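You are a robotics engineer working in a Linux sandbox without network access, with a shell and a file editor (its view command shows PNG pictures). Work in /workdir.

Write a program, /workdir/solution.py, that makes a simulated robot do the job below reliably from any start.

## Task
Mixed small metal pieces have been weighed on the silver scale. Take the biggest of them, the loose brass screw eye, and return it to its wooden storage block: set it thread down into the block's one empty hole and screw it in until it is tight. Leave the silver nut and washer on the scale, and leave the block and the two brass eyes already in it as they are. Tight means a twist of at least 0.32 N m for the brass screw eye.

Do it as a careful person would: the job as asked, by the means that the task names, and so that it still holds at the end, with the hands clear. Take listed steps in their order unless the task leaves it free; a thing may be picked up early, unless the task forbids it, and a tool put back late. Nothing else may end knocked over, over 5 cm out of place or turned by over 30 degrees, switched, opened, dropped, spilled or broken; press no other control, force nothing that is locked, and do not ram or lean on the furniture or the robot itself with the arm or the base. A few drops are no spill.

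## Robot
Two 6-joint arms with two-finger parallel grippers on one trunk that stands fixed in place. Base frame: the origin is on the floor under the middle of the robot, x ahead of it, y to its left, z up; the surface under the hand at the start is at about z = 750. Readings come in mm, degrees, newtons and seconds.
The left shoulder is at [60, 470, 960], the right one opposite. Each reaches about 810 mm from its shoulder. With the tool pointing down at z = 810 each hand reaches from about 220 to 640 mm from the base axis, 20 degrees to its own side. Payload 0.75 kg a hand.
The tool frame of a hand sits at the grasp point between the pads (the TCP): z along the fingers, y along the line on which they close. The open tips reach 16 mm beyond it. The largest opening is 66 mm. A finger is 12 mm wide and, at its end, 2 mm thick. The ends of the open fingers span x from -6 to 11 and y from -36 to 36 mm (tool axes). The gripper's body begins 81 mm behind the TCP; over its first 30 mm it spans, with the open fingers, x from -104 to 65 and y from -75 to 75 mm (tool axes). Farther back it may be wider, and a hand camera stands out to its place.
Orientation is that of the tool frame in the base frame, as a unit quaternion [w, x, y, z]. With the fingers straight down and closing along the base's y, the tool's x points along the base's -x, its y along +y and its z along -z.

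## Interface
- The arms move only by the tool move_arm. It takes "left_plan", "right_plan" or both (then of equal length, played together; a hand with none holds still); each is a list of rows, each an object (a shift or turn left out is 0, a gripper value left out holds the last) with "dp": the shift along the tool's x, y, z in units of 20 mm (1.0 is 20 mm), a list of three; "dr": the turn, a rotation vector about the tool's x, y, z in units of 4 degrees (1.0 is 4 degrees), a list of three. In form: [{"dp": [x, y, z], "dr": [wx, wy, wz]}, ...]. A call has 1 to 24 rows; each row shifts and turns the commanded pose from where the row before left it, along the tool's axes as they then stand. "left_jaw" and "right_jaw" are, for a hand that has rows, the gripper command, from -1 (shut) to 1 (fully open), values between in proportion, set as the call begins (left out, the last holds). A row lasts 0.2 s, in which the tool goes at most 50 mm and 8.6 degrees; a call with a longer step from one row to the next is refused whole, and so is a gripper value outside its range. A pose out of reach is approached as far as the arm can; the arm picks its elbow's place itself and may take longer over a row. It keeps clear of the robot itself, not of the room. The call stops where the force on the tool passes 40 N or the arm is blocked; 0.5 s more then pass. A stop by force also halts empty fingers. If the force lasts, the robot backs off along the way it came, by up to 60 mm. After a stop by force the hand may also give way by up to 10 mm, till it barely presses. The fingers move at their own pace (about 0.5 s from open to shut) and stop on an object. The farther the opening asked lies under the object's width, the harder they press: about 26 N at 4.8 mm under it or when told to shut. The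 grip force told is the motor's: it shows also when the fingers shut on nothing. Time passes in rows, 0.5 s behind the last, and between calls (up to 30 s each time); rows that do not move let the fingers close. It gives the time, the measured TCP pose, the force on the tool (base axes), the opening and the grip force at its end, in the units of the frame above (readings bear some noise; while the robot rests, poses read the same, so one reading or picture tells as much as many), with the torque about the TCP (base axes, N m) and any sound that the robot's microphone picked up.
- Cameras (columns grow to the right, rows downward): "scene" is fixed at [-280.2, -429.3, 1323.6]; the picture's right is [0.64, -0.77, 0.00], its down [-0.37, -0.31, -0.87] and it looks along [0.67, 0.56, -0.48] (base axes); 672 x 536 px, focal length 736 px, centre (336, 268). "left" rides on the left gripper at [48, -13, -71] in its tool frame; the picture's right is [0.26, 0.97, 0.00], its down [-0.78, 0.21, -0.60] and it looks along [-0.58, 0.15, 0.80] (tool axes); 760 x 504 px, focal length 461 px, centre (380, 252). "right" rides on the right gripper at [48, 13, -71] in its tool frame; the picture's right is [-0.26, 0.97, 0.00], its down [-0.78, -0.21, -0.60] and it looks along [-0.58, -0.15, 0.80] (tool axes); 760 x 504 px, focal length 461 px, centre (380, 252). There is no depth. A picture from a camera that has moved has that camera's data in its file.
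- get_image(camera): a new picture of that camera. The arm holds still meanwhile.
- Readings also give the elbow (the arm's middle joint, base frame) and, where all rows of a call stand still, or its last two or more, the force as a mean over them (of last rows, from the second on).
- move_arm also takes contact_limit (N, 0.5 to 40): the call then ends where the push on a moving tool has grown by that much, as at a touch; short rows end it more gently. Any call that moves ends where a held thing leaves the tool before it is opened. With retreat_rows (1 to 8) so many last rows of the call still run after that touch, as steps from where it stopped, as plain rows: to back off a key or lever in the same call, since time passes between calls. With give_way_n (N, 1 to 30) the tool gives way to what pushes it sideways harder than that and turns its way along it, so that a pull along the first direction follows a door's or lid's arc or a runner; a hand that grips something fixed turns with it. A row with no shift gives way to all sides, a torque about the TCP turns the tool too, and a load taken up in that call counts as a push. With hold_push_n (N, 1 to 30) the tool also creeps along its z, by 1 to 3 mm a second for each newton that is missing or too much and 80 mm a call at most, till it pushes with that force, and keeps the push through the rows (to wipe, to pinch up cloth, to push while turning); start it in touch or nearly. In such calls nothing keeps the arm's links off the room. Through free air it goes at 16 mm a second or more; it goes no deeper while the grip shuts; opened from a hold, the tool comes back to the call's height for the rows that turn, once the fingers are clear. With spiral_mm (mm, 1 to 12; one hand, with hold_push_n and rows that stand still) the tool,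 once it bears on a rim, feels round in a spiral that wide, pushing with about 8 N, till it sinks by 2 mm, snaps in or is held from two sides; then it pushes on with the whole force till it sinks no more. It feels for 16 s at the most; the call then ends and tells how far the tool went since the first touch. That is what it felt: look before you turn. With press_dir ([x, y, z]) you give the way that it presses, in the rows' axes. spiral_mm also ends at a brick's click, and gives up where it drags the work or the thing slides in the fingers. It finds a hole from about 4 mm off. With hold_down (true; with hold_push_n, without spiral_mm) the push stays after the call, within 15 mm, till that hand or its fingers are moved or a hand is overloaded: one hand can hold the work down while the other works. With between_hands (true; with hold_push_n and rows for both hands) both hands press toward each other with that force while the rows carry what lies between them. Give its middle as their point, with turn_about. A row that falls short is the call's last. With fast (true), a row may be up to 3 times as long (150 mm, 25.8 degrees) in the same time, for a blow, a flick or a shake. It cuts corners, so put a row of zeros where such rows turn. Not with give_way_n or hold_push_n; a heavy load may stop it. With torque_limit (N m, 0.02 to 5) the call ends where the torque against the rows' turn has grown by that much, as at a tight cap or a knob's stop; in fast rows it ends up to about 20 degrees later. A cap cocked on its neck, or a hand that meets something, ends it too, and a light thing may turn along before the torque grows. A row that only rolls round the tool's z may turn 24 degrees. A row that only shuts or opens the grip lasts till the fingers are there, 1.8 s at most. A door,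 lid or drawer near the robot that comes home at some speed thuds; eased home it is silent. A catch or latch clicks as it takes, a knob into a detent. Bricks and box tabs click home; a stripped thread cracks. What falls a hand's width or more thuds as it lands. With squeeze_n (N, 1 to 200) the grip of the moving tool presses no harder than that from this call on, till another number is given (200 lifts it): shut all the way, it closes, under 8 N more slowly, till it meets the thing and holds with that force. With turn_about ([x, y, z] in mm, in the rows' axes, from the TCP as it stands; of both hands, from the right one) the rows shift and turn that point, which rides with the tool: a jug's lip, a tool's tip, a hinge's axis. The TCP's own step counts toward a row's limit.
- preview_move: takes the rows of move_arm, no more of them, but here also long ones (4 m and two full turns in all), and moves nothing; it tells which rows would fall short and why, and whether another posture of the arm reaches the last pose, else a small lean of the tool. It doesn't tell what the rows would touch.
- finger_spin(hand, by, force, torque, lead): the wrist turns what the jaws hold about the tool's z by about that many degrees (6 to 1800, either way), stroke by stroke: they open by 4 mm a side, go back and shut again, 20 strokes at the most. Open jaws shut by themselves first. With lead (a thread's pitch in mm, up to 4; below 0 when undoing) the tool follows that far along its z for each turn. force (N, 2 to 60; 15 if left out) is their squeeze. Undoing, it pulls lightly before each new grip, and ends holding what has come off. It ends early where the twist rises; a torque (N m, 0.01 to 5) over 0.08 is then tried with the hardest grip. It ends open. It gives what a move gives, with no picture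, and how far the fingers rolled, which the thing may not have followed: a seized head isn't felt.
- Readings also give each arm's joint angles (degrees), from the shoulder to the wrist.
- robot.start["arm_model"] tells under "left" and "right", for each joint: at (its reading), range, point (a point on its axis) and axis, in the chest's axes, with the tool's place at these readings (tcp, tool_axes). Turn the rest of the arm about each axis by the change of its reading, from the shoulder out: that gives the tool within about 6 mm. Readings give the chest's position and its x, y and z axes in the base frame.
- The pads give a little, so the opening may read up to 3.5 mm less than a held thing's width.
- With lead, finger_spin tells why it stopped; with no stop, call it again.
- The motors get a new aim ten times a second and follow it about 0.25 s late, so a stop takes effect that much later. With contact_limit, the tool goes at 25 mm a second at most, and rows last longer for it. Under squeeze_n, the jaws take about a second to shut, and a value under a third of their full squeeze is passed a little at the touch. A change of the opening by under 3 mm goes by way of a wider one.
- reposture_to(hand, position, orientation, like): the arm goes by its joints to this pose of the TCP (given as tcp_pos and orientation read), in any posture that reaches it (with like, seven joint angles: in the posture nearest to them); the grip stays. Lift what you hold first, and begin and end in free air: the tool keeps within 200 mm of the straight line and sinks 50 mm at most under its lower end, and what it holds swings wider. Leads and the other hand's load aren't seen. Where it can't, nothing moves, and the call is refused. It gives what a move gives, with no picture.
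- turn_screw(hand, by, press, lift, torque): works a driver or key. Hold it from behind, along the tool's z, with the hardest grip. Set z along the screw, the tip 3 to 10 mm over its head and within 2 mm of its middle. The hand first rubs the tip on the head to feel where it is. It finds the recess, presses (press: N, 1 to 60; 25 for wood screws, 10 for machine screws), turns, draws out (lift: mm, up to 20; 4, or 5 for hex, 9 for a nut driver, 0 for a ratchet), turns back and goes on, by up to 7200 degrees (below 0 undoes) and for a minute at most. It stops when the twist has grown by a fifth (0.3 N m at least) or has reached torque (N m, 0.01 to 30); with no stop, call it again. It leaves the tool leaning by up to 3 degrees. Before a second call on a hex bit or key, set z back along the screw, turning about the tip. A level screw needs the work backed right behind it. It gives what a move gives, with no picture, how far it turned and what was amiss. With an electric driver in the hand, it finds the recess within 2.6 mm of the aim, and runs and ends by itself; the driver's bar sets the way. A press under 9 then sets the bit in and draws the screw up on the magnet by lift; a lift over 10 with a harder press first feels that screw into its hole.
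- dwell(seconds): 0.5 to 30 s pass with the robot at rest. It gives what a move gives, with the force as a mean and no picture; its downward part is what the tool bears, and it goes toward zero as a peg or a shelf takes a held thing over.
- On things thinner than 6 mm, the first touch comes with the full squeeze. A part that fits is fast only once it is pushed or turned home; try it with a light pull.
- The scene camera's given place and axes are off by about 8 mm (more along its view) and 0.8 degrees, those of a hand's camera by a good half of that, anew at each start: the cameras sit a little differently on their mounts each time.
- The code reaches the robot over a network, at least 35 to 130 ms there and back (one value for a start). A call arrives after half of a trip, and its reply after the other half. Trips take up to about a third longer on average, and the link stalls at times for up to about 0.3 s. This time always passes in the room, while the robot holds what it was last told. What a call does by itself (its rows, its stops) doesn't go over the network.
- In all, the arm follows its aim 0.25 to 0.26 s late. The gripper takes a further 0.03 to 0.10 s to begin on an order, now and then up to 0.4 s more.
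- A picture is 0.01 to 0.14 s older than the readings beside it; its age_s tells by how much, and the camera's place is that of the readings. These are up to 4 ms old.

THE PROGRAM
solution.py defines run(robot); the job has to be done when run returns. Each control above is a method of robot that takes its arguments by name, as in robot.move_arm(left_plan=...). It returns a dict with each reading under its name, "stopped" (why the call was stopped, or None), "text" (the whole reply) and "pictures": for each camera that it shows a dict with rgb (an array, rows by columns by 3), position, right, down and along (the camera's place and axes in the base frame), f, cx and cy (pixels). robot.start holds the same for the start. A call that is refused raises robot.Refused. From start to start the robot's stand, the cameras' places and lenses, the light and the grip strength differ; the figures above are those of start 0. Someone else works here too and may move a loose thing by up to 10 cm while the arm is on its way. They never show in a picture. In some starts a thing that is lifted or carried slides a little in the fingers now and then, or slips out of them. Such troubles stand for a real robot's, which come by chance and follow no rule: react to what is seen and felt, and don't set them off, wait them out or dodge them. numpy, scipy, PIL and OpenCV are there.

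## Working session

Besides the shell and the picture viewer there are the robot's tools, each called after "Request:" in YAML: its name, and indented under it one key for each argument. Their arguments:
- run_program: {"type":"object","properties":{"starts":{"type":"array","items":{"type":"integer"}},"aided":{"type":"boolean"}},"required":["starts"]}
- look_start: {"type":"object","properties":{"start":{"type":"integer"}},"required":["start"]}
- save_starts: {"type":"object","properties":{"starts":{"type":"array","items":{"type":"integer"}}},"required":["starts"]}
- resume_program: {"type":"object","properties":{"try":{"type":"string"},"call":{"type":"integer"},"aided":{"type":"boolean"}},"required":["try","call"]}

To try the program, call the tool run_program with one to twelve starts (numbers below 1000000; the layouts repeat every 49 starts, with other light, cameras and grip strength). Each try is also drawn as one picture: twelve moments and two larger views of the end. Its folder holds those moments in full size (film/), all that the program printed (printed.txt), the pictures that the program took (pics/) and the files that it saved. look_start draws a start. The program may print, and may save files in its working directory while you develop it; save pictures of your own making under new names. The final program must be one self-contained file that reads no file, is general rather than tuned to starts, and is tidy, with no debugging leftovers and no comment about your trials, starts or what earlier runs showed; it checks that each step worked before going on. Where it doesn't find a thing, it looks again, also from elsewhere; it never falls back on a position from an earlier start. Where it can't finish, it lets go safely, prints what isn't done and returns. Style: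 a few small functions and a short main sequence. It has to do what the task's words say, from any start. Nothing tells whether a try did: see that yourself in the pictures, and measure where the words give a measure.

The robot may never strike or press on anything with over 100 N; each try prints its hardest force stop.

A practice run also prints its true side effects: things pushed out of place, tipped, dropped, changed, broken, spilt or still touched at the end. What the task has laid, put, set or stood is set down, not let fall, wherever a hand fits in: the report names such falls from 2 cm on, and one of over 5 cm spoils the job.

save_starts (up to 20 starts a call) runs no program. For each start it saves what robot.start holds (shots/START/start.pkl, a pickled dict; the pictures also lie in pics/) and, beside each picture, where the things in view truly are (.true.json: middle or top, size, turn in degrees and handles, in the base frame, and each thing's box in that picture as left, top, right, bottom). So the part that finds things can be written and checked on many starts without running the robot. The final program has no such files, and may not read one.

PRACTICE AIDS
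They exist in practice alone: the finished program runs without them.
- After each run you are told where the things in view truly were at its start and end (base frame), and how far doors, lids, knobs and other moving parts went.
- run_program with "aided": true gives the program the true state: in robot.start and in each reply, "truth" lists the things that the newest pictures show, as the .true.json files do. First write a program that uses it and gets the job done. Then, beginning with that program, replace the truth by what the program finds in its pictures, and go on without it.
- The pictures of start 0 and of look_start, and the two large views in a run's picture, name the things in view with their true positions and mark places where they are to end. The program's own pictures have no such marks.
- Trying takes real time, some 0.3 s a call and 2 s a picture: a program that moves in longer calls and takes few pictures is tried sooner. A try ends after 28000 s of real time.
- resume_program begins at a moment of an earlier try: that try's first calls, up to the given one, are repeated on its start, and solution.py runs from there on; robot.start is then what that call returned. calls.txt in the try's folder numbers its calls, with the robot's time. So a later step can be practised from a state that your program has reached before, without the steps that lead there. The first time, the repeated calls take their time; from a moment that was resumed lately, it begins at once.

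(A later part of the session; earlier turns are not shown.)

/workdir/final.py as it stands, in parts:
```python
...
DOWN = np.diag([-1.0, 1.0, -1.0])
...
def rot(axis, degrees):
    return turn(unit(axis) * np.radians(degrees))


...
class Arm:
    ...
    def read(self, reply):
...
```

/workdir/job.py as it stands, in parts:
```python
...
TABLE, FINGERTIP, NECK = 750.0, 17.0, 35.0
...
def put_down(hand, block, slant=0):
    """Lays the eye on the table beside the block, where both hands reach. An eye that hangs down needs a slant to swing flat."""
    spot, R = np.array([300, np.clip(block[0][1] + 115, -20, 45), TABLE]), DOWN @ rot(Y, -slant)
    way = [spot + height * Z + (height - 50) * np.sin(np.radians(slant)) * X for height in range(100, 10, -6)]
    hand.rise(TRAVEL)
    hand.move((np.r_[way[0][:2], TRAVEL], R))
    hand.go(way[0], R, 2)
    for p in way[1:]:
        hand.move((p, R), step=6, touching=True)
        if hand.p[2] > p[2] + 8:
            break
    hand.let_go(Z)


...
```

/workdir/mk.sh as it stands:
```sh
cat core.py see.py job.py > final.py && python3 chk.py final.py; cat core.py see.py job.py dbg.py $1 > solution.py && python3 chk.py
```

View /workdir/runs/044_start107/film.png

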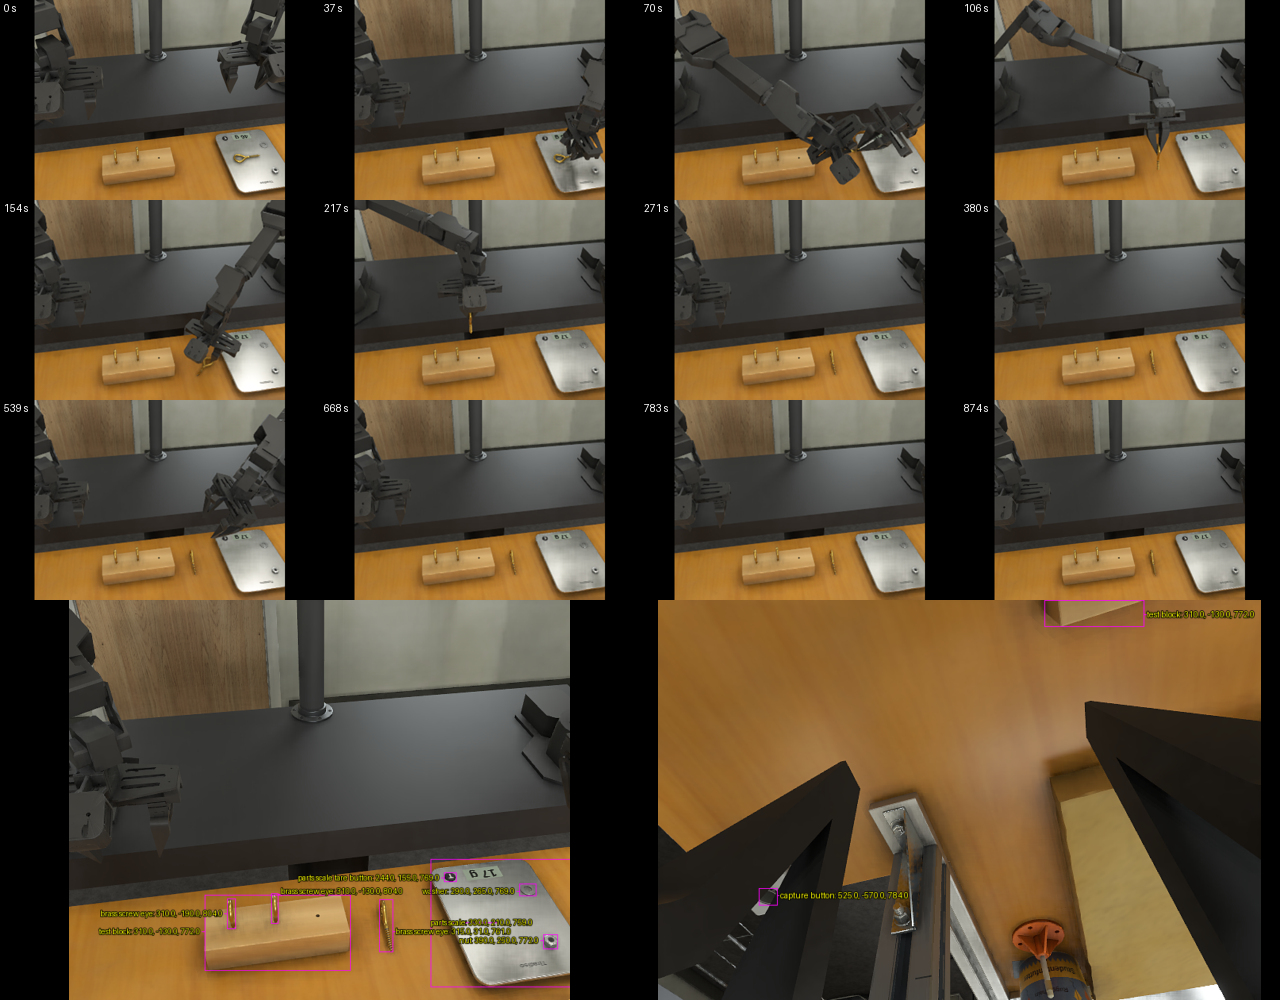

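```bash
cd /workdir && cat exp24.py; cut -c1-200 runs/044_start107/dbg.txt | grep -v "^ *move\|^ *go" | head -120; sed -n 383,480p final.py
```

```text
_line_up=line_up; CNT=[0]
def line_up(hand):
    CNT[0]+=1
    if CNT[0] in (1,2,3,4,5,6): raise Trouble('injected')
    return _line_up(hand)
_screw=screw_in
def screw_in(hand,*a):
    say('| started',a); hand.let_go(); raise KeyError
>> regroup
v1 r [ 369. -128. 1016.] w 65.8 m 0.18 B[310,-130,772]y-90.0t0 E[330,191,771]y-95.0t90
    search_block ([[318.8 -64.2 795. ] z[  0   0 100] x[   0 -100    0]], 0.87)
v2 r [304. -85. 948.] w 65.8 m 0.18 B[310,-130,772]y-90.0t0 E[330,191,771]y-95.0t90
    search_block ([[313.5 -60.  795. ] z[  0   0 100] x[   0 -100    0]], 0.96)
    fit_block ([[314.3 -60.2 793.1] z[ -5  -1 100] x[   3 -100   -1]], (163, 310, 24))
v3 r [304. -85. 948.] w 65.8 m 0.18 B[310,-130,772]y-90.0t0 E[330,191,771]y-95.0t90
    ring ([[307.1 -62.5 827.6] z[   0    0 -100] x[98 20  0]], 0.05)
    survey None
v4 l [ 362.  128. 1008.] w 65.9 m 0.21 B[310,-130,772]y-90.0t0 E[330,191,771]y-95.0t90
    search_eye ([[346.1 162.3 753.9] z[  4 100   0] x[-100    4   -1]], 0.98)
>> pick
v5 l [346. 146. 857.] w 65.9 m 0.21 B[310,-130,772]y-90.0t0 E[330,191,771]y-95.0t90
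    search_eye ([[336.2 162.4 762.1] z[ 9 99  4] x[-99  10  -4]], 0.96)
v6 l [334. 154. 822.] w 65.9 m 0.21 B[310,-130,772]y-90.0t0 E[330,191,771]y-95.0t90
    search_eye ([[332.3 159.7 765.4] z[10 99  3] x[-99  10  -7]], 0.98)
v7 l [336. 170. 801.] w 65.9 m 0.21 B[310,-130,772]y-90.0t0 E[330,191,771]y-95.0t90
    search_eye ([[329.1 160.  766.4] z[10 99  2] x[-99  10  -7]], 0.96)
      l T [332.9 197.3 778.1] err [-1.3  2.7  4.4] [-0.  -0.3  0.1] F [-4.  4. 16.] tz 0.12 w 19.5 q6 129
      l T [331.6 200.  782.5] err [-0.3  0.   0.3] [0.1 0.1 0. ] F [ 2. -0. -0.] tz 0.03 w 19.9 q6 129
      shut l 4.7 [331.1 199.5 782.8] [ 5.8 -6.2 -0.3]
>> hand_over
v8 r [362.  40. 905.] w 65.8 m 0.18 B[310,-130,772]y-90.0t0 E[360,75,862]y-87.0t47
    search_eye ([[364.  63. 872.] z[-36  62 -70] x[-93 -26  25]], 0.95)
v9 r [372.  46. 889.] w 65.8 m 0.18 B[310,-130,772]y-90.0t0 E[360,75,862]y-87.0t47
    search_eye ([[364.2  63.7 872.9] z[-33  63 -71] x[-94 -25  22]], 0.94)
      shut r 5.3 [364.2  64.4 872.6] [-13.2 -14.8   1.2]
v10 r [291. -84. 945.] w 5.3 m 0.18 B[310,-130,772]y-90.0t0 E[290,-91,923]y-90.0t9
    search_block ([[307.1 -60.7 792.5] z[  0   0 100] x[   3 -100    0]], 0.97)
    fit_block ([[306.9 -61.1 792.9] z[  0   0 100] x[   3 -100    0]], (165, 307, 24))
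>> start_thread
| Attempt 1 broke off: injected.
>> regroup
v11 r [292. -82. 948.] w 5.3 m 0.18 B[310,-130,772]y-90.0t0 E[291,-90,926]y-90.0t8
    search_block ([[306.7 -61.7 792.9] z[  0   0 100] x[   3 -100    0]], 0.98)
    fit_block ([[306.8 -61.8 793. ] z[  0   0 100] x[   3 -100    0]], (167, 303, 24))
>> start_thread
| Attempt 2 broke off: injected.
>> regroup
v12 r [293. -82. 949.] w 5.3 m 0.18 B[310,-130,772]y-90.0t0 E[292,-89,927]y-90.0t8
    search_block ([[306.6 -61.2 793. ] z[  0   0 100] x[   3 -100    0]], 0.98)
    fit_block ([[306.8 -61.2 793. ] z[  0   0 100] x[   3 -100    0]], (166, 300, 24))
>> start_thread
| Attempt 3 broke off: injected.
>> regroup
>> put_down
      r T [325.2  45.  844. ] err [ 0.6 -1.1 -2.4] [-0.   0.1 -0.1] F [2. 6. 4.] tz -0.26 w 5.0 q6 94
      r T [321.8  45.  838. ] err [ 0.1 -1.4 -0.4] [-0.   0.1 -0.1] F [2. 5. 5.] tz -0.26 w 5.0 q6 95
      r T [318.4  45.  832. ] err [ 0.5 -2.2  0.1] [ 0.1  0.1 -0.2] F [0. 5. 5.] tz -0.24 w 5.0 q6 96
      r T [314.9  45.  826. ] err [-0.1 -2.3 -0.3] [ 0.1 -0.  -0.1] F [0. 5. 4.] tz -0.23 w 5.0 q6 97
      r T [311.5  45.  820. ] err [ 0.8 -1.9 -0.7] [-0.   0.1 -0.1] F [0. 1. 5.] tz -0.26 w 5.0 q6 98
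      r T [308.  45. 814.] err [ 2.6 -1.4  2. ] [ 0.2 -0.1 -0.1] F [1. 5. 6.] tz -0.32 w 5.0 q6 99
      r T [304.6  45.  808. ] err [2.2 0.2 5.5] [ 0.5 -0.6  0. ] F [1. 5. 9.] tz -0.27 w 5.1 q6 100
      r T [301.1  45.  802. ] err [2.5 1.4 9.8] [ 0.7 -0.8  0.3] F [-2.  0. 12.] tz -0.29 w 5.1 q6 101
v13 r [292. -84. 949.] w 65.8 m 0.18 B[310,-130,772]y-90.0t0 E[329,63,753]y-91.0t90
    search_block ([[306.5 -61.7 792.9] z[  0   0 100] x[   3 -100    0]], 0.98)
    fit_block ([[306.4 -61.6 792.9] z[  0   0 100] x[   3 -100    0]], (169, 302, 24))
v14 r [292. -84. 949.] w 65.8 m 0.18 B[310,-130,772]y-90.0t0 E[329,63,753]y-91.0t90
    ring ([[306.6 -61.9 827.8] z[   0    0 -100] x[97 26  0]], 0.11)
    survey None
v15 l [ 361.  127. 1008.] w 65.9 m 0.21 B[310,-130,772]y-90.0t0 E[329,63,753]y-91.0t90
    search_eye ([[324.4  80.2 757.7] z[ 68 -73  -1] x[73 68  2]], 0.58)
v16 l [351.  67. 888.] w 65.9 m 0.21 B[310,-130,772]y-90.0t0 E[329,63,753]y-91.0t90
    search_eye ([[320.   76.5 740.8] z[ 64 -76   5] x[76 64 -8]], 0.96)
>> pick
v17 l [309.  90. 845.] w 65.9 m 0.21 B[310,-130,772]y-90.0t0 E[329,63,753]y-91.0t90
    search_eye ([[315.8  71.  746.5] z[ 62 -79   2] x[79 62  4]], 0.83)
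v18 l [311.  76. 805.] w 65.9 m 0.21 B[310,-130,772]y-90.0t0 E[329,63,753]y-91.0t90
    search_eye ([[312.9  71.8 747.4] z[ 61 -79   6] x[79 61  6]], 0.79)
v19 l [319.  66. 785.] w 65.9 m 0.21 B[310,-130,772]y-90.0t0 E[329,63,753]y-91.0t90
    search_eye ([[312.2  73.  747.7] z[ 61 -79   7] x[79 61  1]], 0.76)
      l T [335.1  43.4 761.3] err [ 0.7 -1.6  2.3] [-0.3 -0.  -0. ] F [-1.  2.  7.] tz 0.03 w 20.3 q6 5
      l T [335.8  41.8 763.6] err [0.3 0.1 0.6] [ 0.2  0.1 -0. ] F [-5.  6.  1.] tz 0.06 w 20.3 q6 5
      shut l 4.9 [336.4  41.1 764.2] [ 2.2 -1.6  1.1]
>> hand_over
v20 r [364.  40. 906.] w 65.8 m 0.18 B[310,-130,772]y-90.0t0 E[356,74,859]y80.0t54
    search_eye ([[361.2  60.7 865.9] z[-43  68 -60] x[-89 -23  39]], 0.97)
v21 r [372.  44. 881.] w 65.8 m 0.18 B[310,-130,772]y-90.0t0 E[356,74,858]y80.0t54
    search_eye ([[360.4  61.2 865.3] z[-49  64 -59] x[-86 -27  43]], 0.84)
      shut r 5.0 [359.8  61.  865.7] [14.4 15.6 -1.1]
v22 r [290. -84. 948.] w 5.0 m 0.18 B[310,-130,772]y-90.0t0 E[293,-92,923]y89.0t1
    search_block ([[306.8 -61.4 792.9] z[  0   0 100] x[   3 -100    0]], 0.98)
    fit_block ([[306.8 -61.5 793. ] z[  0   0 100] x[   3 -100    0]], (168, 306, 24))
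>> start_thread
| Attempt 4 broke off: injected.
>> regroup
v23 r [292. -82. 948.] w 5.0 m 0.18 B[310,-130,772]y-90.0t0 E[295,-89,923]y89.0t1
    search_block ([[306.7 -61.9 793. ] z[  0   0 100] x[   3 -100    0]], 0.98)
    fit_block ([[306.7 -61.9 792.9] z[  0   0 100] x[   3 -100    0]], (166, 301, 24))
>> start_thread
| Attempt 5 broke off: injected.
>> regroup
v24 r [292. -82. 949.] w 5.0 m 0.18 B[310,-130,772]y-90.0t0 E[295,-89,924]y89.0t1
    search_block ([[306.4 -61.4 792.9] z[  0   0 100] x[   3 -100    0]], 0.98)
    fit_block ([[306.6 -61.5 792.9] z[  0   0 100] x[   3 -100    0]], (168, 305, 24))
>> start_thread
| Attempt 6 broke off: injected.
>> regroup
>> put_down
      r T [325.2  45.  844. ] err [ 1.5 -0.3 -0.3] [ 0.1 -0.1  0. ] F [2. 5. 6.] tz -0.28 w 5.0 q6 94
      r T [321.8  45.  838. ] err [ 1.8 -0.4 -1.5] [-0.2 -0.   0.2] F [ 1. -2.  5.] tz -0.24 w 5.0 q6 95
      r T [318.4  45.  832. ] err [1.3 0.1 0.2] [-0.  -0.1 -0. ] F [1. 5. 5.] tz -0.25 w 5.0 q6 96
      r T [314.9  45.  826. ] err [ 0.6  0.  -1.8] [-0. -0. -0.] F [-2. -6.  3.] tz 0.05 w 5.0 q6 97
      r T [311.5  45.  820. ] err [ 2.3  0.  -0.8] [ 0.   0.2 -0.2] F [1. 5. 4.] tz -0.23 w 5.0 q6 98
      r T [308.  45. 814.] err [ 2.6  0.1 -0.5] [ 0.   0.2 -0.2] F [1. 6. 4.] tz -0.26 w 5.0 q6 98
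      r T [304.6  45.  808. ] err [ 2.8 -0.3 -0.8] [ 0.1  0.2 -0.3] F [1. 4. 4.] tz -0.28 w 5.0 q6 99
      r T [301.1  45.  802. ] err [3.9 0.4 2.5] [ 0.2 -0.1 -0.3] F [1. 4. 6.] tz -0.29 w 4.9 q6 100
      r T [297.7  45.  796. ] err [2.3 0.6 2.9] [ 0.4 -0.3 -0.1] F [1. 4. 7.] tz -0.26 w 4.9 q6 102
      r T [294.3  45.  790. ] err [1.6 1.1 2.5] [ 0.3 -0.1 -0. ] F [0. 4. 7.] tz -0.28 w 4.9 q6 102
      r T [290.8  45.  784. ] err [2.5 1.4 3.2] [ 0.5 -0.3 -0.1] F [0. 5. 7.] tz -0.33 w 4.9 q6 104
      r T [287.4  45.  778. ] err [3.3 1.3 2.5] [ 0.3 -0.3 -0.2] F [1. 3. 6.] tz -0.28 w 4.9 q6 104
      r T [283.9  45.  772. ] err [5.5 0.8 3.9] [ 0.4 -0.4 -0.2] F [2. 4. 6.] tz -0.25 w 4.9 q6 105
      r T [280.5  45.  766. ] err [6.6 0.8 5.1] [ 0.5 -0.5 -0.1] F [2. 6. 8.] tz -0.18 w 4.9 q6 106
v25 r [290. -81. 947.] w 66.0 m 0.18 B[310,-130,772]y-90.0t0 E[315,31,761]y86.0t79
    search_block ([[306.3 -60.8 792.9] z[  0   0 100] x[   3 -100    0]], 0.98)
    fit_block ([[306.2 -61.  792.9] z[  0   0 100] x[   3 -100    0]], (168, 302, 24))
v26 r [290. -81. 947.] w 66.0 m 0.18 B[310,-130,772]y-90.0t0 E[315,31,761]y86.0t79
    ring ([[306.6 -62.1 828.1] z[   0    0 -100] x[99 12  0]], 0.06)
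    survey None
v27 l [ 362.  125. 1009.] w 65.7 m 0.21 B[310,-130,772]y-90.0t0 E[315,31,761]y86.0t79
            turned = R @ rot(X, askew) @ rot(Y, angle)
            parts = [fall(view.brass, p + points[part] @ turned.T, normals[part] @ turned.T) for part in (end, points[:, 2] > 48)]
            found.append((np.mean(parts), turned))
    shank, R = max(found, key=lambda item: item[0])
    return (p, R), min(rings.max(), shank)


def block_rim():
    """Points along the rim of the block's top, and normals that point inward."""
    corners = np.c_[BLOCK_TOP, np.zeros(4)]
    sides = [np.linspace(a, b, int(np.linalg.norm(b - a) / 2.5))[2:-2] for a, b in zip(corners, np.roll(corners, -1, 0))]
    return np.vstack(sides), np.vstack([np.tile(np.cross(Z, unit(side[-1] - side[0])), (len(side), 1)) for side in sides])


def fit_block(view, pose, sigma, spans, held=None):
    """The block's pose from its rim, its two eyes and the hole; and the share of each that is seen."""
    ring = np.array([rot(Z, a)[:, 0] for a in range(0, 360, 15)])
    fingers = ((view.yellow < 0.35) & (view.light < 4.4)).astype(np.uint8)
    clear = 1 - cv2.dilate(cv2.morphologyEx(fingers, cv2.MORPH_OPEN, disc(13)), disc(10))
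    parts = []

    def edges_of(p, R, span):
        camera = (view.p - p) @ R
        parts.clear()
        for (points, normals), feature, full, most, width, swells in (
                (block_rim(), view.yellow - 0.5 * view.light, 0.08, 1, 3, 0),
                (silhouette(STANDING_EYES, camera), view.yellow, 0.4, 0.5, 1, 1),
                ((HOLE * ring, ring), -view.light, 0.25, 2, 0, 0)):
            world = p + points @ R.T
            uv = view.project(world)
            shown = view.sees(uv) & (sample(clear, uv) > 0.5)
            if held is not None:
                shown &= ~covered(world, held, view.p, 1.2)
            if not swells:
                shown &= ~covered(points, STANDING_EYES, camera, 2.0)
            uv, normal, fall = find_edges(view, feature, world[shown], normals[shown] @ R.T, span, width)
            weight = np.clip(fall / full - 0.2, 0, most)
            parts.append((points[shown], uv, normal, weight, np.full(len(uv), swells)))
        return [np.concatenate(part) for part in zip(*parts)]

    pose, met, _ = fit_pose(view, edges_of, pose, sigma, spans)
    return pose, [(part > 0.3).sum() for part in np.split(met, np.cumsum([len(part[0]) for part in parts])[:-1])]


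def search_block(view, p, reach, known=None):
    """Looks for two brass rings in a row beside a dark spot, or beside where the hole is known to be.
    Gives a rough pose and a score."""
    flat, g = view.flatten(view.light, p, X, Y, reach, 0.5)
    around = cv2.erode(cv2.GaussianBlur(flat, (0, 0), 1), disc(10) - np.pad(disc(7), 3))
    spots = cv2.GaussianBlur(around - cv2.GaussianBlur(flat, (0, 0), 1.7), (0, 0), 1)
    shifts = np.mgrid[-18:19:6, -18:19:6, 0:1].reshape(3, -1).T
    holes = [(known[0] + shift, 0.1 + 0.006 * np.linalg.norm(shift)) for shift in shifts] if known else [(p, 1)]
    for _ in range(6):
        _, depth, _, (column, row) = cv2.minMaxLoc(spots)
        cv2.circle(spots, (column, row), 20, -1, -1)
        if depth > 0.2:
            holes.append((p + [g[column], g[row], 0], 0))
    holes, doubts = (np.array(part) for part in zip(*holes))
    brass, found = cv2.GaussianBlur(view.brass, (0, 0), 4), []
    for angle, stretch in product(range(0, 360, 2), (0.92, 1.0, 1.08)):
        R = rot(Z, angle)
        uv = view.project(holes[:, None] + STANDING_EYES[:, :3] * [stretch, 1, 1] @ R.T)
        found += zip(np.sqrt(sample(brass, uv) * view.sees(uv) + 1e-6).mean(1) - doubts, holes, repeat(R))
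    score, *pose = max(found, key=lambda item: item[0])
    return pose, score


# ---------------------------------------------------------------- doing

TABLE, FINGERTIP, NECK = 750.0, 17.0, 35.0
TRAVEL, ATTEMPTS = TABLE + 185, 12
GLANCE = DOWN @ rot(Y, 24)
# Torques in N m: the twist that counts as tight, and what pressed fingertips roughly drag on the block.
TIGHT, DRAG = 0.32, 0.36


class Hand(Arm):
    """An arm with its camera, whose mount is taken from the picture that shows the open fingers best.
    It keeps the block's pose as last seen and as it was before the work, and the drags that it has felt."""

    def __init__(self, robot, side):
        super().__init__(robot, side)
        self.outward, self.mount = (Y if side == 'left' else -Y), (None, None, np.inf)
        self.block, self.origin, self.drags = None, None, [DRAG] * 3
        self.calibrate(robot.start['pictures'][side])

    def calibrate(self, picture):
        axes = Rotation.from_matrix(np.column_stack([picture[k] for k in ('right', 'down', 'along')])).as_matrix()
        mount = fit_mount(picture, (picture['position'] - self.p) @ self.told, self.told.T @ axes)
        self.mount = min(self.mount, mount, key=lambda item: item[2])

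    def look(self):
        picture = self.robot.get_image(camera=self.side)['pictures'][self.side]
        if self.width > 65 and self.mount[2] > 0.35:
            self.calibrate(picture)
        return View(picture, self.p + self.R @ self.mount[0], self.R @ self.mount[1])

    def look_at(self, point, distance):
```

```bash
cd /workdir && sed -n 296,384p final.py
```

```text
    line = uv[:, None] + normal[:, None] * s[:, None]
    profile = np.mean([sample(feature, line + k * normal[:, None, ::-1] * [1, -1]) for k in np.linspace(-width, width, 3)], 0)
    fall = -16 * gaussian_filter1d(profile, 4, order=1, mode='nearest')
    best = (fall * np.exp(-0.5 * (s / span) ** 2) * (np.abs(s) <= span)).argmax(1)
    uv = uv + normal * s[best, None]
    return uv, normal, fall[np.arange(len(best)), best] * view.sees(uv)


def fit_pose(view, edges_of, pose, sigma, spans):
    """Fits a thing's pose to its edges; sigma tells how far the pose may be off, along and about its own axes.
    Gives the pose, and for each edge point how well it is met."""
    p0, R0 = pose
    moved = lambda x: (p0 + R0 @ x[:3], R0 @ turn(np.radians(x[3:6])))
    x = np.zeros(7)
    for span in spans:
        points, uv, normal, weight, swells = edges_of(*moved(x), span)

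        def misses(x):
            p, R = moved(x)
            return ((view.project(p + points @ R.T) - uv) * normal).sum(1) + x[6] * swells

        def costs(x):
            miss = misses(x)
            return np.r_[weight * miss / (1 + (miss / (0.3 * span)) ** 2) ** 0.4, 2 * x / np.r_[sigma, 0.3]]

        x = least_squares(costs, x, max_nfev=12).x
    return moved(x), np.minimum(weight, 1) * (np.abs(misses(x)) < 1.5), points


def fit_eye(view, pose, sigma, upto=TIP, spans=(10, 6, 4, 3)):
    """The eye's pose and the share of its outline that is seen there."""
    def edges_of(p, R, span):
        points, normals = silhouette(EYE, (view.p - p) @ R)
        points, normals = points[points[:, 2] < upto], normals[points[:, 2] < upto]
        uv, normal, fall = find_edges(view, view.yellow + 0.4 * view.brass, p + points @ R.T, normals @ R.T, span)
        return points, uv, normal, np.clip(fall / 0.2 - 0.2, 0, 1), 1.0

    pose, met, _ = fit_pose(view, edges_of, pose, sigma, spans)
    return pose, met.mean()


def eye_pattern(degrees, upto):
    """The eye from above in cells of 1 mm, turned by that much: plus on the wire and minus beside it."""
    wire, beside = np.zeros((2, 400, 400), np.float32)
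    for x, _, z, r in EYE[EYE[:, 2] < upto]:
        at = np.round(200 + 4 * rot(Z, degrees)[:2, :2] @ [z - (upto - 16) / 2, x]).astype(int).tolist()
        cv2.circle(wire, at, int(4 * r), 1, -1)
        cv2.circle(beside, at, int(4 * r) + 22, 1, -1)
    beside -= wire
    return 16 * cv2.resize(wire / wire.sum() - beside / beside.sum(), (100, 100), interpolation=cv2.INTER_AREA)


def search_eye(view, pose, reach, angles=range(0, 360, 8), upto=TIP):
    """Looks for the eye in the plane of a ring with that pose. Gives the best pose and the share of its outline seen."""
    middle, R = (upto - 16) / 2, pose[1]
    p = pose[0] + middle * R[:, 2]
    flat, _ = view.flatten(view.brass, p, R[:, 2], R[:, 0], reach + 50)
    scores = np.array([cv2.matchTemplate(flat, eye_pattern(a, upto), cv2.TM_CCORR) for a in angles])
    best, fits = scores.max(0), []
    for _ in range(3):
        column, row = cv2.minMaxLoc(best)[3]
        cv2.circle(best, (column, row), 20, -1, -1)
        turned = R @ rot(Y, angles[scores[:, row, column].argmax()])
        guess = p + (column - reach) * R[:, 2] + (row - reach) * R[:, 0] - middle * turned[:, 2], turned
        fits.append(fit_eye(view, guess, (8, 8, 8, 5, 8, 5), upto))
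        if fits[-1][1] > 0.8:
            break
    return max(fits, key=lambda fit: fit[1])


def search_held_eye(view, p, R):
    """Looks for the eye between the pads of a hand with that pose, where it may have slid and swung:
    first for the ring, then for the shank. Gives its pose and the weaker of the two scores."""
    def fall(feature, points, normals):
        inside, outside = (sample(feature, view.project(points + k * normals)) for k in (-0.7, 0.7))
        return (inside - outside).mean(-1)

    camera = (view.p - p) @ R
    points, normals = silhouette(EYE, camera)
    ring = (points[:, 2] < 12) & (normals[:, 1] * np.sign(camera[1]) < 0.6)
    places = p + np.mgrid[-2:2.1, -1:1.1:0.5, -7:16].reshape(3, -1).T @ R.T
    rings = fall(view.brass + np.clip(view.yellow, 0, 1.3), places[:, None] + points[ring] @ R.T, normals[ring] @ R.T)
    p, found = places[rings.argmax()], []
    for angle in np.arange(-9, 42, 0.7):
        points, normals = silhouette(EYE[EYE[:, 2] > 45], (view.p - p) @ R @ rot(Y, angle))
        end = (normals[:, 0] > 0.6) & (points[:, 2] > 54)
        for askew in np.arange(-5, 5.1, 0.4):
            turned = R @ rot(X, askew) @ rot(Y, angle)
            parts = [fall(view.brass, p + points[part] @ turned.T, normals[part] @ turned.T) for part in (end, points[:, 2] > 48)]
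```

```bash
cd /workdir && sed -n 480,520p final.py && python3 - <<'E'
s=open('job.py').read()
old='''    """Lays the eye on the table beside the block, where both hands reach. An eye that hangs down needs a slant to swing flat."""
    spot, R = np.array([300, np.clip(block[0][1] + 115, -20, 45), TABLE]), DOWN @ rot(Y, -slant)
'''
new='''    """Lays the eye on the table beside the block, where both hands reach.
    An eye that hangs down needs a slant, so that it swings up and does not stay standing on its ring."""
    spot, R = np.array([300, np.clip(block[0][1] + 115, -20, 45), TABLE]), rot(X, slant / 2) @ DOWN @ rot(Y, -slant)
'''
assert old in s
open('job.py','w').write(s.replace(old,new))
E
sh mk.sh exp24.py
```

```text
    def look_at(self, point, distance):
        """Looks down at a point through the part of the picture that the fingers leave free."""
        for R in (GLANCE, rot(Z, 90 * self.outward[1]) @ GLANCE):
            p = point - R @ (self.mount[0] + self.mount[1] @ unit([0, -0.27, 1]) * distance)
            if self.route(self.q, p, R):
                self.go(p, R, 6)
                break
        return self.look()

    def holds(self):
        return 1.3 < self.width < 9

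    def let_go(self, way=None):
        """Opens a little, draws back that way or along the fingers, and opens fully."""
        if self.width < 60:
            self.jaws(max(self.width, 33))
            try:
                self.move((self.p + 55 * unit(-self.R[:, 2] if way is None else way), self.R), step=15)
            finally:
                self.jaws(66)

    def rise(self, z):
        """Goes straight up to that height, or slanting toward its own side where that is out of reach."""
        if self.p[2] < z - 5:
            p = np.r_[self.p[:2], z]
            self.move((p if self.route(self.q, p, self.R) else p + 60 * self.outward, self.R))

    def park(self):
        self.rise(TRAVEL)
        self.move((330 * X + 290 * self.outward + (TRAVEL + 40) * Z, DOWN))


def scan(hand):
    """Views of the hand's side of the table, each with the point that it is aimed at."""
    hand.rise(TRAVEL)
    for x, y, distance in ((330, 150, 360), (330, 20, 300), (330, 290, 300), (250, 150, 260), (420, 150, 260)):
        point = x * X + y * hand.outward + TABLE * Z
        yield hand.look_at(point, distance), point


def find_eye(hand):
unused set()
```

Request:
run_program:
  starts: [107,113,125,126,127,128]
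  aided: true

```text
start 107: the program ran to its end; ended at 427 s after 272 calls; force stops 0; side effects: none; picture: runs/045_start107/film.png
truly, at the start (base frame, mm): test block middle [310.0, -130.0, 772.0], turned -90.0 degrees; brass screw eye middle [310.0, -190.0, 804.0], turned -90.0 degrees; brass screw eye middle [330.0, 191.0, 771.0], turned -95.0 degrees; parts scale tare button middle [244.0, 155.0, 769.0], slid to -0.0 (shut 0.0, open 2.0); brass screw eye middle [310.0, -130.0, 804.0], turned -90.0 degrees; parts scale middle [330.0, 210.0, 759.0], turned -90.0 degrees; nut middle [390.0, 250.0, 772.0], turned -90.0 degrees; washer middle [290.0, 265.0, 769.0], turned -90.0 degrees; spring clamp middle [647.0, 41.0, 796.0], turned 60.0 degrees; clamp lever middle [662.0, 33.0, 796.0], turned to -0.0 degrees (shut 0.0, open 27.0); capture button middle [525.0, -570.0, 784.0], slid to -0.0 (shut 0.0, open 2.0); clamp tray middle [512.0, 410.0, 766.0], turned -90.0 degrees
truly, at the end (base frame, mm): test block middle [311.0, -131.0, 772.0], turned -90.0 degrees; brass screw eye middle [311.0, -71.0, 836.0], turned -167.0 degrees; brass screw eye middle [311.0, -131.0, 804.0], turned -90.0 degrees; brass screw eye middle [310.0, -191.0, 804.0], turned -90.0 degrees; washer middle [290.0, 265.0, 769.0], turned -90.0 degrees; nut middle [390.0, 250.0, 772.0], turned -90.0 degrees; parts scale middle [330.0, 210.0, 759.0], turned -90.0 degrees; parts scale tare button middle [244.0, 155.0, 769.0], slid to -0.0 (shut 0.0, open 2.0); screw eye middle [646.0, -66.0, 793.0], turned -74.0 degrees; spring clamp middle [647.0, 41.0, 796.0], turned 60.0 degrees; clamp lever middle [662.0, 33.0, 796.0], turned to -0.0 degrees (shut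 0.0, open 27.0); foam pad middle [685.0, 8.0, 770.0]; spring clamp middle [708.0, -66.0, 796.0], turned 1.0 degrees; clamp lever middle [709.0, -82.0, 796.0], turned to -0.0 degrees (shut 0.0, open 27.0)
truly, parts that move: parts scale tare button slides from 0 (shut) to 2 (open) mm: -0 at the start, -0 to -0 on the way, -0 at the end; clamp lever turns from 0 (shut) to 27 (open) degrees: -0 at the start, -0 to -0 on the way, -0 at the end; capture button slides from 0 (shut) to 2 (open) mm: -0 at the start, -0 to -0 on the way, -0 at the end; clamp lever turns from 0 (shut) to 27 (open) degrees: -0 at the start, -0 to -0 on the way, -0 at the end; clamp lever turns from 0 (shut) to 27 (open) degrees: -0 at the start, -0 to -0 on the way, -0 at the end

start 113: the program ran to its end; ended at 376 s after 235 calls; force stops 0; side effects: none; picture: runs/045_start113/film.png
truly, at the start (base frame, mm): test block middle [310.0, -130.0, 772.0], turned -90.0 degrees; brass screw eye middle [310.0, -190.0, 804.0], turned -90.0 degrees; brass screw eye middle [310.0, -130.0, 804.0], turned -90.0 degrees; brass screw eye middle [330.0, 191.0, 771.0], turned -95.0 degrees; parts scale tare button middle [244.0, 155.0, 769.0], slid to -0.0 (shut 0.0, open 2.0); parts scale middle [330.0, 210.0, 759.0], turned -90.0 degrees; nut middle [390.0, 250.0, 772.0], turned -90.0 degrees; washer middle [290.0, 265.0, 769.0], turned -90.0 degrees; screw eye middle [646.0, -66.0, 793.0], turned -74.0 degrees; clamp lever middle [709.0, -82.0, 796.0], turned to -0.0 degrees (shut 0.0, open 27.0); spring clamp middle [708.0, -66.0, 796.0], turned 1.0 degrees; spring clamp middle [647.0, 41.0, 796.0], turned 60.0 degrees; clamp lever middle [662.0, 33.0, 796.0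], turned to -0.0 degrees (shut 0.0, open 27.0); foam pad middle [685.0, 8.0, 770.0]; clamp tray middle [512.0, 410.0, 766.0], turned -90.0 degrees
truly, at the end (base frame, mm): test block middle [309.0, -129.0, 772.0], turned -90.0 degrees; brass screw eye middle [308.0, -69.0, 836.0], turned -164.0 degrees; brass screw eye middle [309.0, -129.0, 804.0], turned -90.0 degrees; brass screw eye middle [309.0, -189.0, 804.0], turned -90.0 degrees; washer middle [290.0, 265.0, 769.0], turned -90.0 degrees; nut middle [390.0, 250.0, 772.0], turned -90.0 degrees; parts scale middle [330.0, 210.0, 759.0], turned -90.0 degrees; parts scale tare button middle [244.0, 155.0, 769.0], slid to -0.0 (shut 0.0, open 2.0); clamp tray middle [512.0, 410.0, 766.0], turned -90.0 degrees; screw eye middle [646.0, -66.0, 793.0], turned -74.0 degrees; spring clamp middle [647.0, 41.0, 796.0], turned 60.0 degrees; eye tray middle [512.0, 565.0, 766.0], turned -90.0 degrees; clamp lever middle [662.0, 33.0, 796.0], turned to -0.0 degrees (shut 0.0, open 27.0); foam pad middle [685.0, 8.0, 770.0]; spring clamp middle [708.0, -66.0, 796.0], turned 1.0 degrees; clamp lever middle [709.0, -82.0, 796.0], turned to -0.0 degrees (shut 0.0, open 27.0)
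truly, parts that move: parts scale tare button slides from 0 (shut) to 2 (open) mm: -0 at the start, -0 to -0 on the way, -0 at the end; clamp lever turns from 0 (shut) to 27 (open) degrees: -0 at the start, -0 to -0 on the way, -0 at the end; clamp lever turns from 0 (shut) to 27 (open) degrees: -0 at the start, -0 to -0 on the way, -0 at the end; clamp lever turns from 0 (shut) to 27 (open) degrees: -0 at the start, -0 to -0 on the way, -0 at the end

start 125: the program ran to its end; ended at 407 s after 264 calls; force stops 0; side effects: none; picture: runs/045_start125/film.png
truly, at the start (base frame, mm): test block middle [310.0, -230.0, 772.0], turned -90.0 degrees; brass screw eye middle [330.0, 91.0, 771.0], turned -95.0 degrees; brass screw eye middle [310.0, -290.0, 804.0], turned -90.0 degrees; parts scale middle [330.0, 110.0, 759.0], turned -90.0 degrees; parts scale tare button middle [244.0, 55.0, 769.0], slid to -0.0 (shut 0.0, open 2.0); nut middle [390.0, 150.0, 772.0], turned -90.0 degrees; brass screw eye middle [310.0, -230.0, 804.0], turned -90.0 degrees; washer middle [290.0, 165.0, 769.0], turned -90.0 degrees; spring clamp middle [647.0, -60.0, 796.0], turned 60.0 degrees; clamp lever middle [662.0, -67.0, 796.0], turned to -0.0 degrees (shut 0.0, open 27.0); screw eye middle [646.0, -167.0, 793.0], turned -75.0 degrees; clamp tray middle [512.0, 310.0, 766.0], turned -90.0 degrees; foam pad middle [685.0, -92.0, 770.0]
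truly, at the end (base frame, mm): test block middle [313.0, -231.0, 772.0], turned -92.0 degrees; brass screw eye middle [314.0, -171.0, 836.0], turned -165.0 degrees; brass screw eye middle [313.0, -231.0, 804.0], turned -92.0 degrees; brass screw eye middle [311.0, -291.0, 804.0], turned -92.0 degrees; washer middle [290.0, 165.0, 769.0], turned -90.0 degrees; nut middle [390.0, 150.0, 772.0], turned -90.0 degrees; parts scale middle [330.0, 110.0, 759.0], turned -90.0 degrees; clamp tray middle [512.0, 310.0, 766.0], turned -90.0 degrees; parts scale tare button middle [244.0, 55.0, 769.0], slid to -0.0 (shut 0.0, open 2.0); eye tray middle [512.0, 465.0, 766.0], turned -90.0 degrees; screw eye middle [646.0, -167.0, 793.0], turned -75.0 degrees; spring clamp middle [647.0, -60.0, 796.0], turned 60.0 degrees; clamp lever middle [662.0, -67.0, 796.0], turned to -0.0 degrees (shut 0.0, open 27.0); foam pad middle [685.0, -92.0, 770.0]; spring clamp middle [708.0, -166.0, 796.0], turned 1.0 degrees; clamp lever middle [709.0, -182.0, 796.0], turned to -0.0 degrees (shut 0.0, open 27.0)
truly, parts that move: parts scale tare button slides from 0 (shut) to 2 (open) mm: -0 at the start, -0 to -0 on the way, -0 at the end; clamp lever turns from 0 (shut) to 27 (open) degrees: -0 at the start, -0 to -0 on the way, -0 at the end; clamp lever turns from 0 (shut) to 27 (open) degrees: -0 at the start, -0 to -0 on the way, -0 at the end; clamp lever turns from 0 (shut) to 27 (open) degrees: -0 at the start, -0 to -0 on the way, -0 at the end

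start 126: the program ran to its end; ended at 386 s after 236 calls; force stops 0; side effects: none; picture: runs/045_start126/film.png
truly, at the start (base frame, mm): test block middle [310.0, -180.0, 772.0], turned -90.0 degrees; brass screw eye middle [310.0, -180.0, 804.0], turned -90.0 degrees; brass screw eye middle [310.0, -240.0, 804.0], turned -90.0 degrees; parts scale tare button middle [244.0, 105.0, 769.0], slid to -0.0 (shut 0.0, open 2.0); brass screw eye middle [330.0, 141.0, 771.0], turned -95.0 degrees; parts scale middle [330.0, 160.0, 759.0], turned -90.0 degrees; washer middle [290.0, 215.0, 769.0], turned -90.0 degrees; nut middle [390.0, 200.0, 772.0], turned -90.0 degrees
truly, at the end (base frame, mm): test block middle [310.0, -176.0, 772.0], turned -91.0 degrees; brass screw eye middle [311.0, -116.0, 836.0], turned -160.0 degrees; brass screw eye middle [310.0, -176.0, 804.0], turned -91.0 degrees; brass screw eye middle [309.0, -236.0, 804.0], turned -91.0 degrees; washer middle [290.0, 215.0, 769.0], turned -90.0 degrees; nut middle [390.0, 200.0, 772.0], turned -90.0 degrees; parts scale middle [330.0, 160.0, 759.0], turned -90.0 degrees; parts scale tare button middle [244.0, 105.0, 769.0], slid to -0.0 (shut 0.0, open 2.0); clamp tray middle [512.0, 360.0, 766.0], turned -90.0 degrees; eye tray middle [512.0, 515.0, 766.0], turned -90.0 degrees; screw eye middle [646.0, -117.0, 793.0], turned -75.0 degrees; spring clamp middle [647.0, -10.0, 796.0], turned 60.0 degrees; clamp lever middle [662.0, -17.0, 796.0], turned to -0.0 degrees (shut 0.0, open 27.0); foam pad middle [685.0, -42.0, 770.0]; spring clamp middle [708.0, -116.0, 796.0], turned 1.0 degrees; clamp lever middle [709.0, -132.0, 796.0], turned to -0.0 degrees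 (shut 0.0, open 27.0)
truly, parts that move: parts scale tare button slides from 0 (shut) to 2 (open) mm: -0 at the start, -0 to -0 on the way, -0 at the end; capture button slides from 0 (shut) to 2 (open) mm: -0 at the start, -0 to -0 on the way, -0 at the end; clamp lever turns from 0 (shut) to 27 (open) degrees: -0 at the start, -0 to -0 on the way, -0 at the end; clamp lever turns from 0 (shut) to 27 (open) degrees: -0 at the start, -0 to -0 on the way, -0 at the end; clamp lever turns from 0 (shut) to 27 (open) degrees: -0 at the start, -0 to -0 on the way, -0 at the end

start 127: the program ran to its end; ended at 409 s after 270 calls; force stops 0; side effects: none; picture: runs/045_start127/film.png
truly, at the start (base frame, mm): test block middle [310.0, -230.0, 772.0], turned -90.0 degrees; parts scale tare button middle [244.0, 55.0, 769.0], slid to -0.0 (shut 0.0, open 2.0); brass screw eye middle [330.0, 91.0, 771.0], turned -95.0 degrees; parts scale middle [330.0, 110.0, 759.0], turned -90.0 degrees; brass screw eye middle [310.0, -230.0, 804.0], turned -90.0 degrees; washer middle [290.0, 165.0, 769.0], turned -90.0 degrees; nut middle [390.0, 150.0, 772.0], turned -90.0 degrees; brass screw eye middle [310.0, -290.0, 804.0], turned -90.0 degrees; spring clamp middle [647.0, -60.0, 796.0], turned 60.0 degrees; clamp lever middle [662.0, -67.0, 796.0], turned to -0.0 degrees (shut 0.0, open 27.0); screw eye middle [646.0, -167.0, 793.0], turned -75.0 degrees
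truly, at the end (base frame, mm): test block middle [308.0, -229.0, 772.0], turned -91.0 degrees; brass screw eye middle [309.0, -169.0, 836.0], turned -161.0 degrees; brass screw eye middle [308.0, -229.0, 804.0], turned -91.0 degrees; brass screw eye middle [307.0, -289.0, 804.0], turned -91.0 degrees; washer middle [290.0, 165.0, 769.0], turned -90.0 degrees; nut middle [390.0, 150.0, 772.0], turned -90.0 degrees; parts scale middle [330.0, 110.0, 759.0], turned -90.0 degrees; parts scale tare button middle [244.0, 55.0, 769.0], slid to -0.0 (shut 0.0, open 2.0); screw eye middle [646.0, -167.0, 793.0], turned -75.0 degrees; spring clamp middle [647.0, -60.0, 796.0], turned 60.0 degrees; clamp lever middle [662.0, -67.0, 796.0], turned to -0.0 degrees (shut 0.0, open 27.0); foam pad middle [685.0, -92.0, 770.0]; spring clamp middle [708.0, -166.0, 796.0], turned 1.0 degrees; clamp lever middle [709.0, -182.0, 796.0], turned to -0.0 degrees (shut 0.0, open 27.0)
truly, parts that move: parts scale tare button slides from 0 (shut) to 2 (open) mm: -0 at the start, -0 to -0 on the way, -0 at the end; clamp lever turns from 0 (shut) to 27 (open) degrees: -0 at the start, -0 to -0 on the way, -0 at the end; clamp lever turns from 0 (shut) to 27 (open) degrees: -0 at the start, -0 to -0 on the way, -0 at the end; clamp lever turns from 0 (shut) to 27 (open) degrees: -0 at the start, -0 to -0 on the way, -0 at the end

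start 128: the program ran to its end; ended at 429 s after 274 calls; force stops 0; side effects: none; picture: runs/045_start128/film.png
truly, at the start (base frame, mm): test block middle [310.0, -180.0, 772.0], turned -90.0 degrees; brass screw eye middle [310.0, -240.0, 804.0], turned -90.0 degrees; brass screw eye middle [310.0, -180.0, 804.0], turned -90.0 degrees; parts scale tare button middle [244.0, 105.0, 769.0], slid to -0.0 (shut 0.0, open 2.0); brass screw eye middle [330.0, 141.0, 771.0], turned -95.0 degrees; parts scale middle [330.0, 160.0, 759.0], turned -90.0 degrees; washer middle [290.0, 215.0, 769.0], turned -90.0 degrees; nut middle [390.0, 200.0, 772.0], turned -90.0 degrees; screw eye middle [646.0, -117.0, 793.0], turned -75.0 degrees; spring clamp middle [647.0, -10.0, 796.0], turned 60.0 degrees
truly, at the end (base frame, mm): test block middle [308.0, -181.0, 772.0], turned -92.0 degrees; brass screw eye middle [310.0, -121.0, 836.0], turned -170.0 degrees; brass screw eye middle [308.0, -181.0, 804.0], turned -92.0 degrees; brass screw eye middle [305.0, -241.0, 804.0], turned -92.0 degrees; washer middle [290.0, 215.0, 769.0], turned -90.0 degrees; nut middle [390.0, 200.0, 772.0], turned -90.0 degrees; parts scale middle [330.0, 160.0, 759.0], turned -90.0 degrees; parts scale tare button middle [244.0, 105.0, 769.0], slid to -0.0 (shut 0.0, open 2.0); clamp tray middle [512.0, 360.0, 766.0], turned -90.0 degrees; screw eye middle [646.0, -117.0, 793.0], turned -75.0 degrees; spring clamp middle [647.0, -10.0, 796.0], turned 60.0 degrees; clamp lever middle [662.0, -17.0, 796.0], turned to -0.0 degrees (shut 0.0, open 27.0); foam pad middle [685.0, -42.0, 770.0]; spring clamp middle [708.0, -116.0, 796.0], turned 1.0 degrees;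 clamp lever middle [709.0, -132.0, 796.0], turned to -0.0 degrees (shut 0.0, open 27.0)
truly, parts that move: parts scale tare button slides from 0 (shut) to 2 (open) mm: -0 at the start, -0 to -0 on the way, -0 at the end; clamp lever turns from 0 (shut) to 27 (open) degrees: -0 at the start, -0 to -0 on the way, -0 at the end; clamp lever turns from 0 (shut) to 27 (open) degrees: -0 at the start, -0 to -0 on the way, -0 at the end; clamp lever turns from 0 (shut) to 27 (open) degrees: -0 at the start, -0 to -0 on the way, -0 at the end
```

```bash
cd /workdir && for d in runs/045_*; do echo == $d; grep -h "^|" $d/dbg.txt | grep -v injected; grep -A18 ">> put_down" $d/dbg.txt | grep "^v" | sed 's/.*E\[/E[/' | awk 'NR==1||1' | uniq; done; sh mk.sh && cp final.py solution.py && cmp final.py solution.py && mkdir -p old/v046 && cp core.py see.py job.py final.py old/v046/ && tail -5 solution.py; awk 'length>135' solution.py | wc -l
```

```text
== runs/045_start107
| Attempt 4 broke off: the loose eye is not where it was seen.
| started (67.3, 0)
E[326,36,753]y147.0t90
E[327,32,753]y154.0t90
== runs/045_start113
| started (67.3, 0)
E[291,45,753]y151.0t90
E[294,51,753]y151.0t90
== runs/045_start125
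| started (67.3, 0)
E[315,-21,753]y161.0t90
E[304,-17,753]y131.0t90
== runs/045_start126
| started (67.3, 0)
E[279,6,753]y167.0t90
E[281,4,753]y168.0t90
== runs/045_start127
| started (67.3, 0)
E[300,-13,753]y155.0t90
E[294,-21,753]y143.0t90
== runs/045_start128
| Attempt 7 broke off: the loose eye is not where it was seen.
| started (67.3, 0)
E[307,-8,753]y143.0t90
E[309,-9,753]y148.0t90
unused set()
        print('Not done: the eye is not screwed tight into the block.')
    try:
        regroup(left, right)
    except Trouble as trouble:
        print(f'Not done: the hands are not clear, since {trouble}.')
0
```

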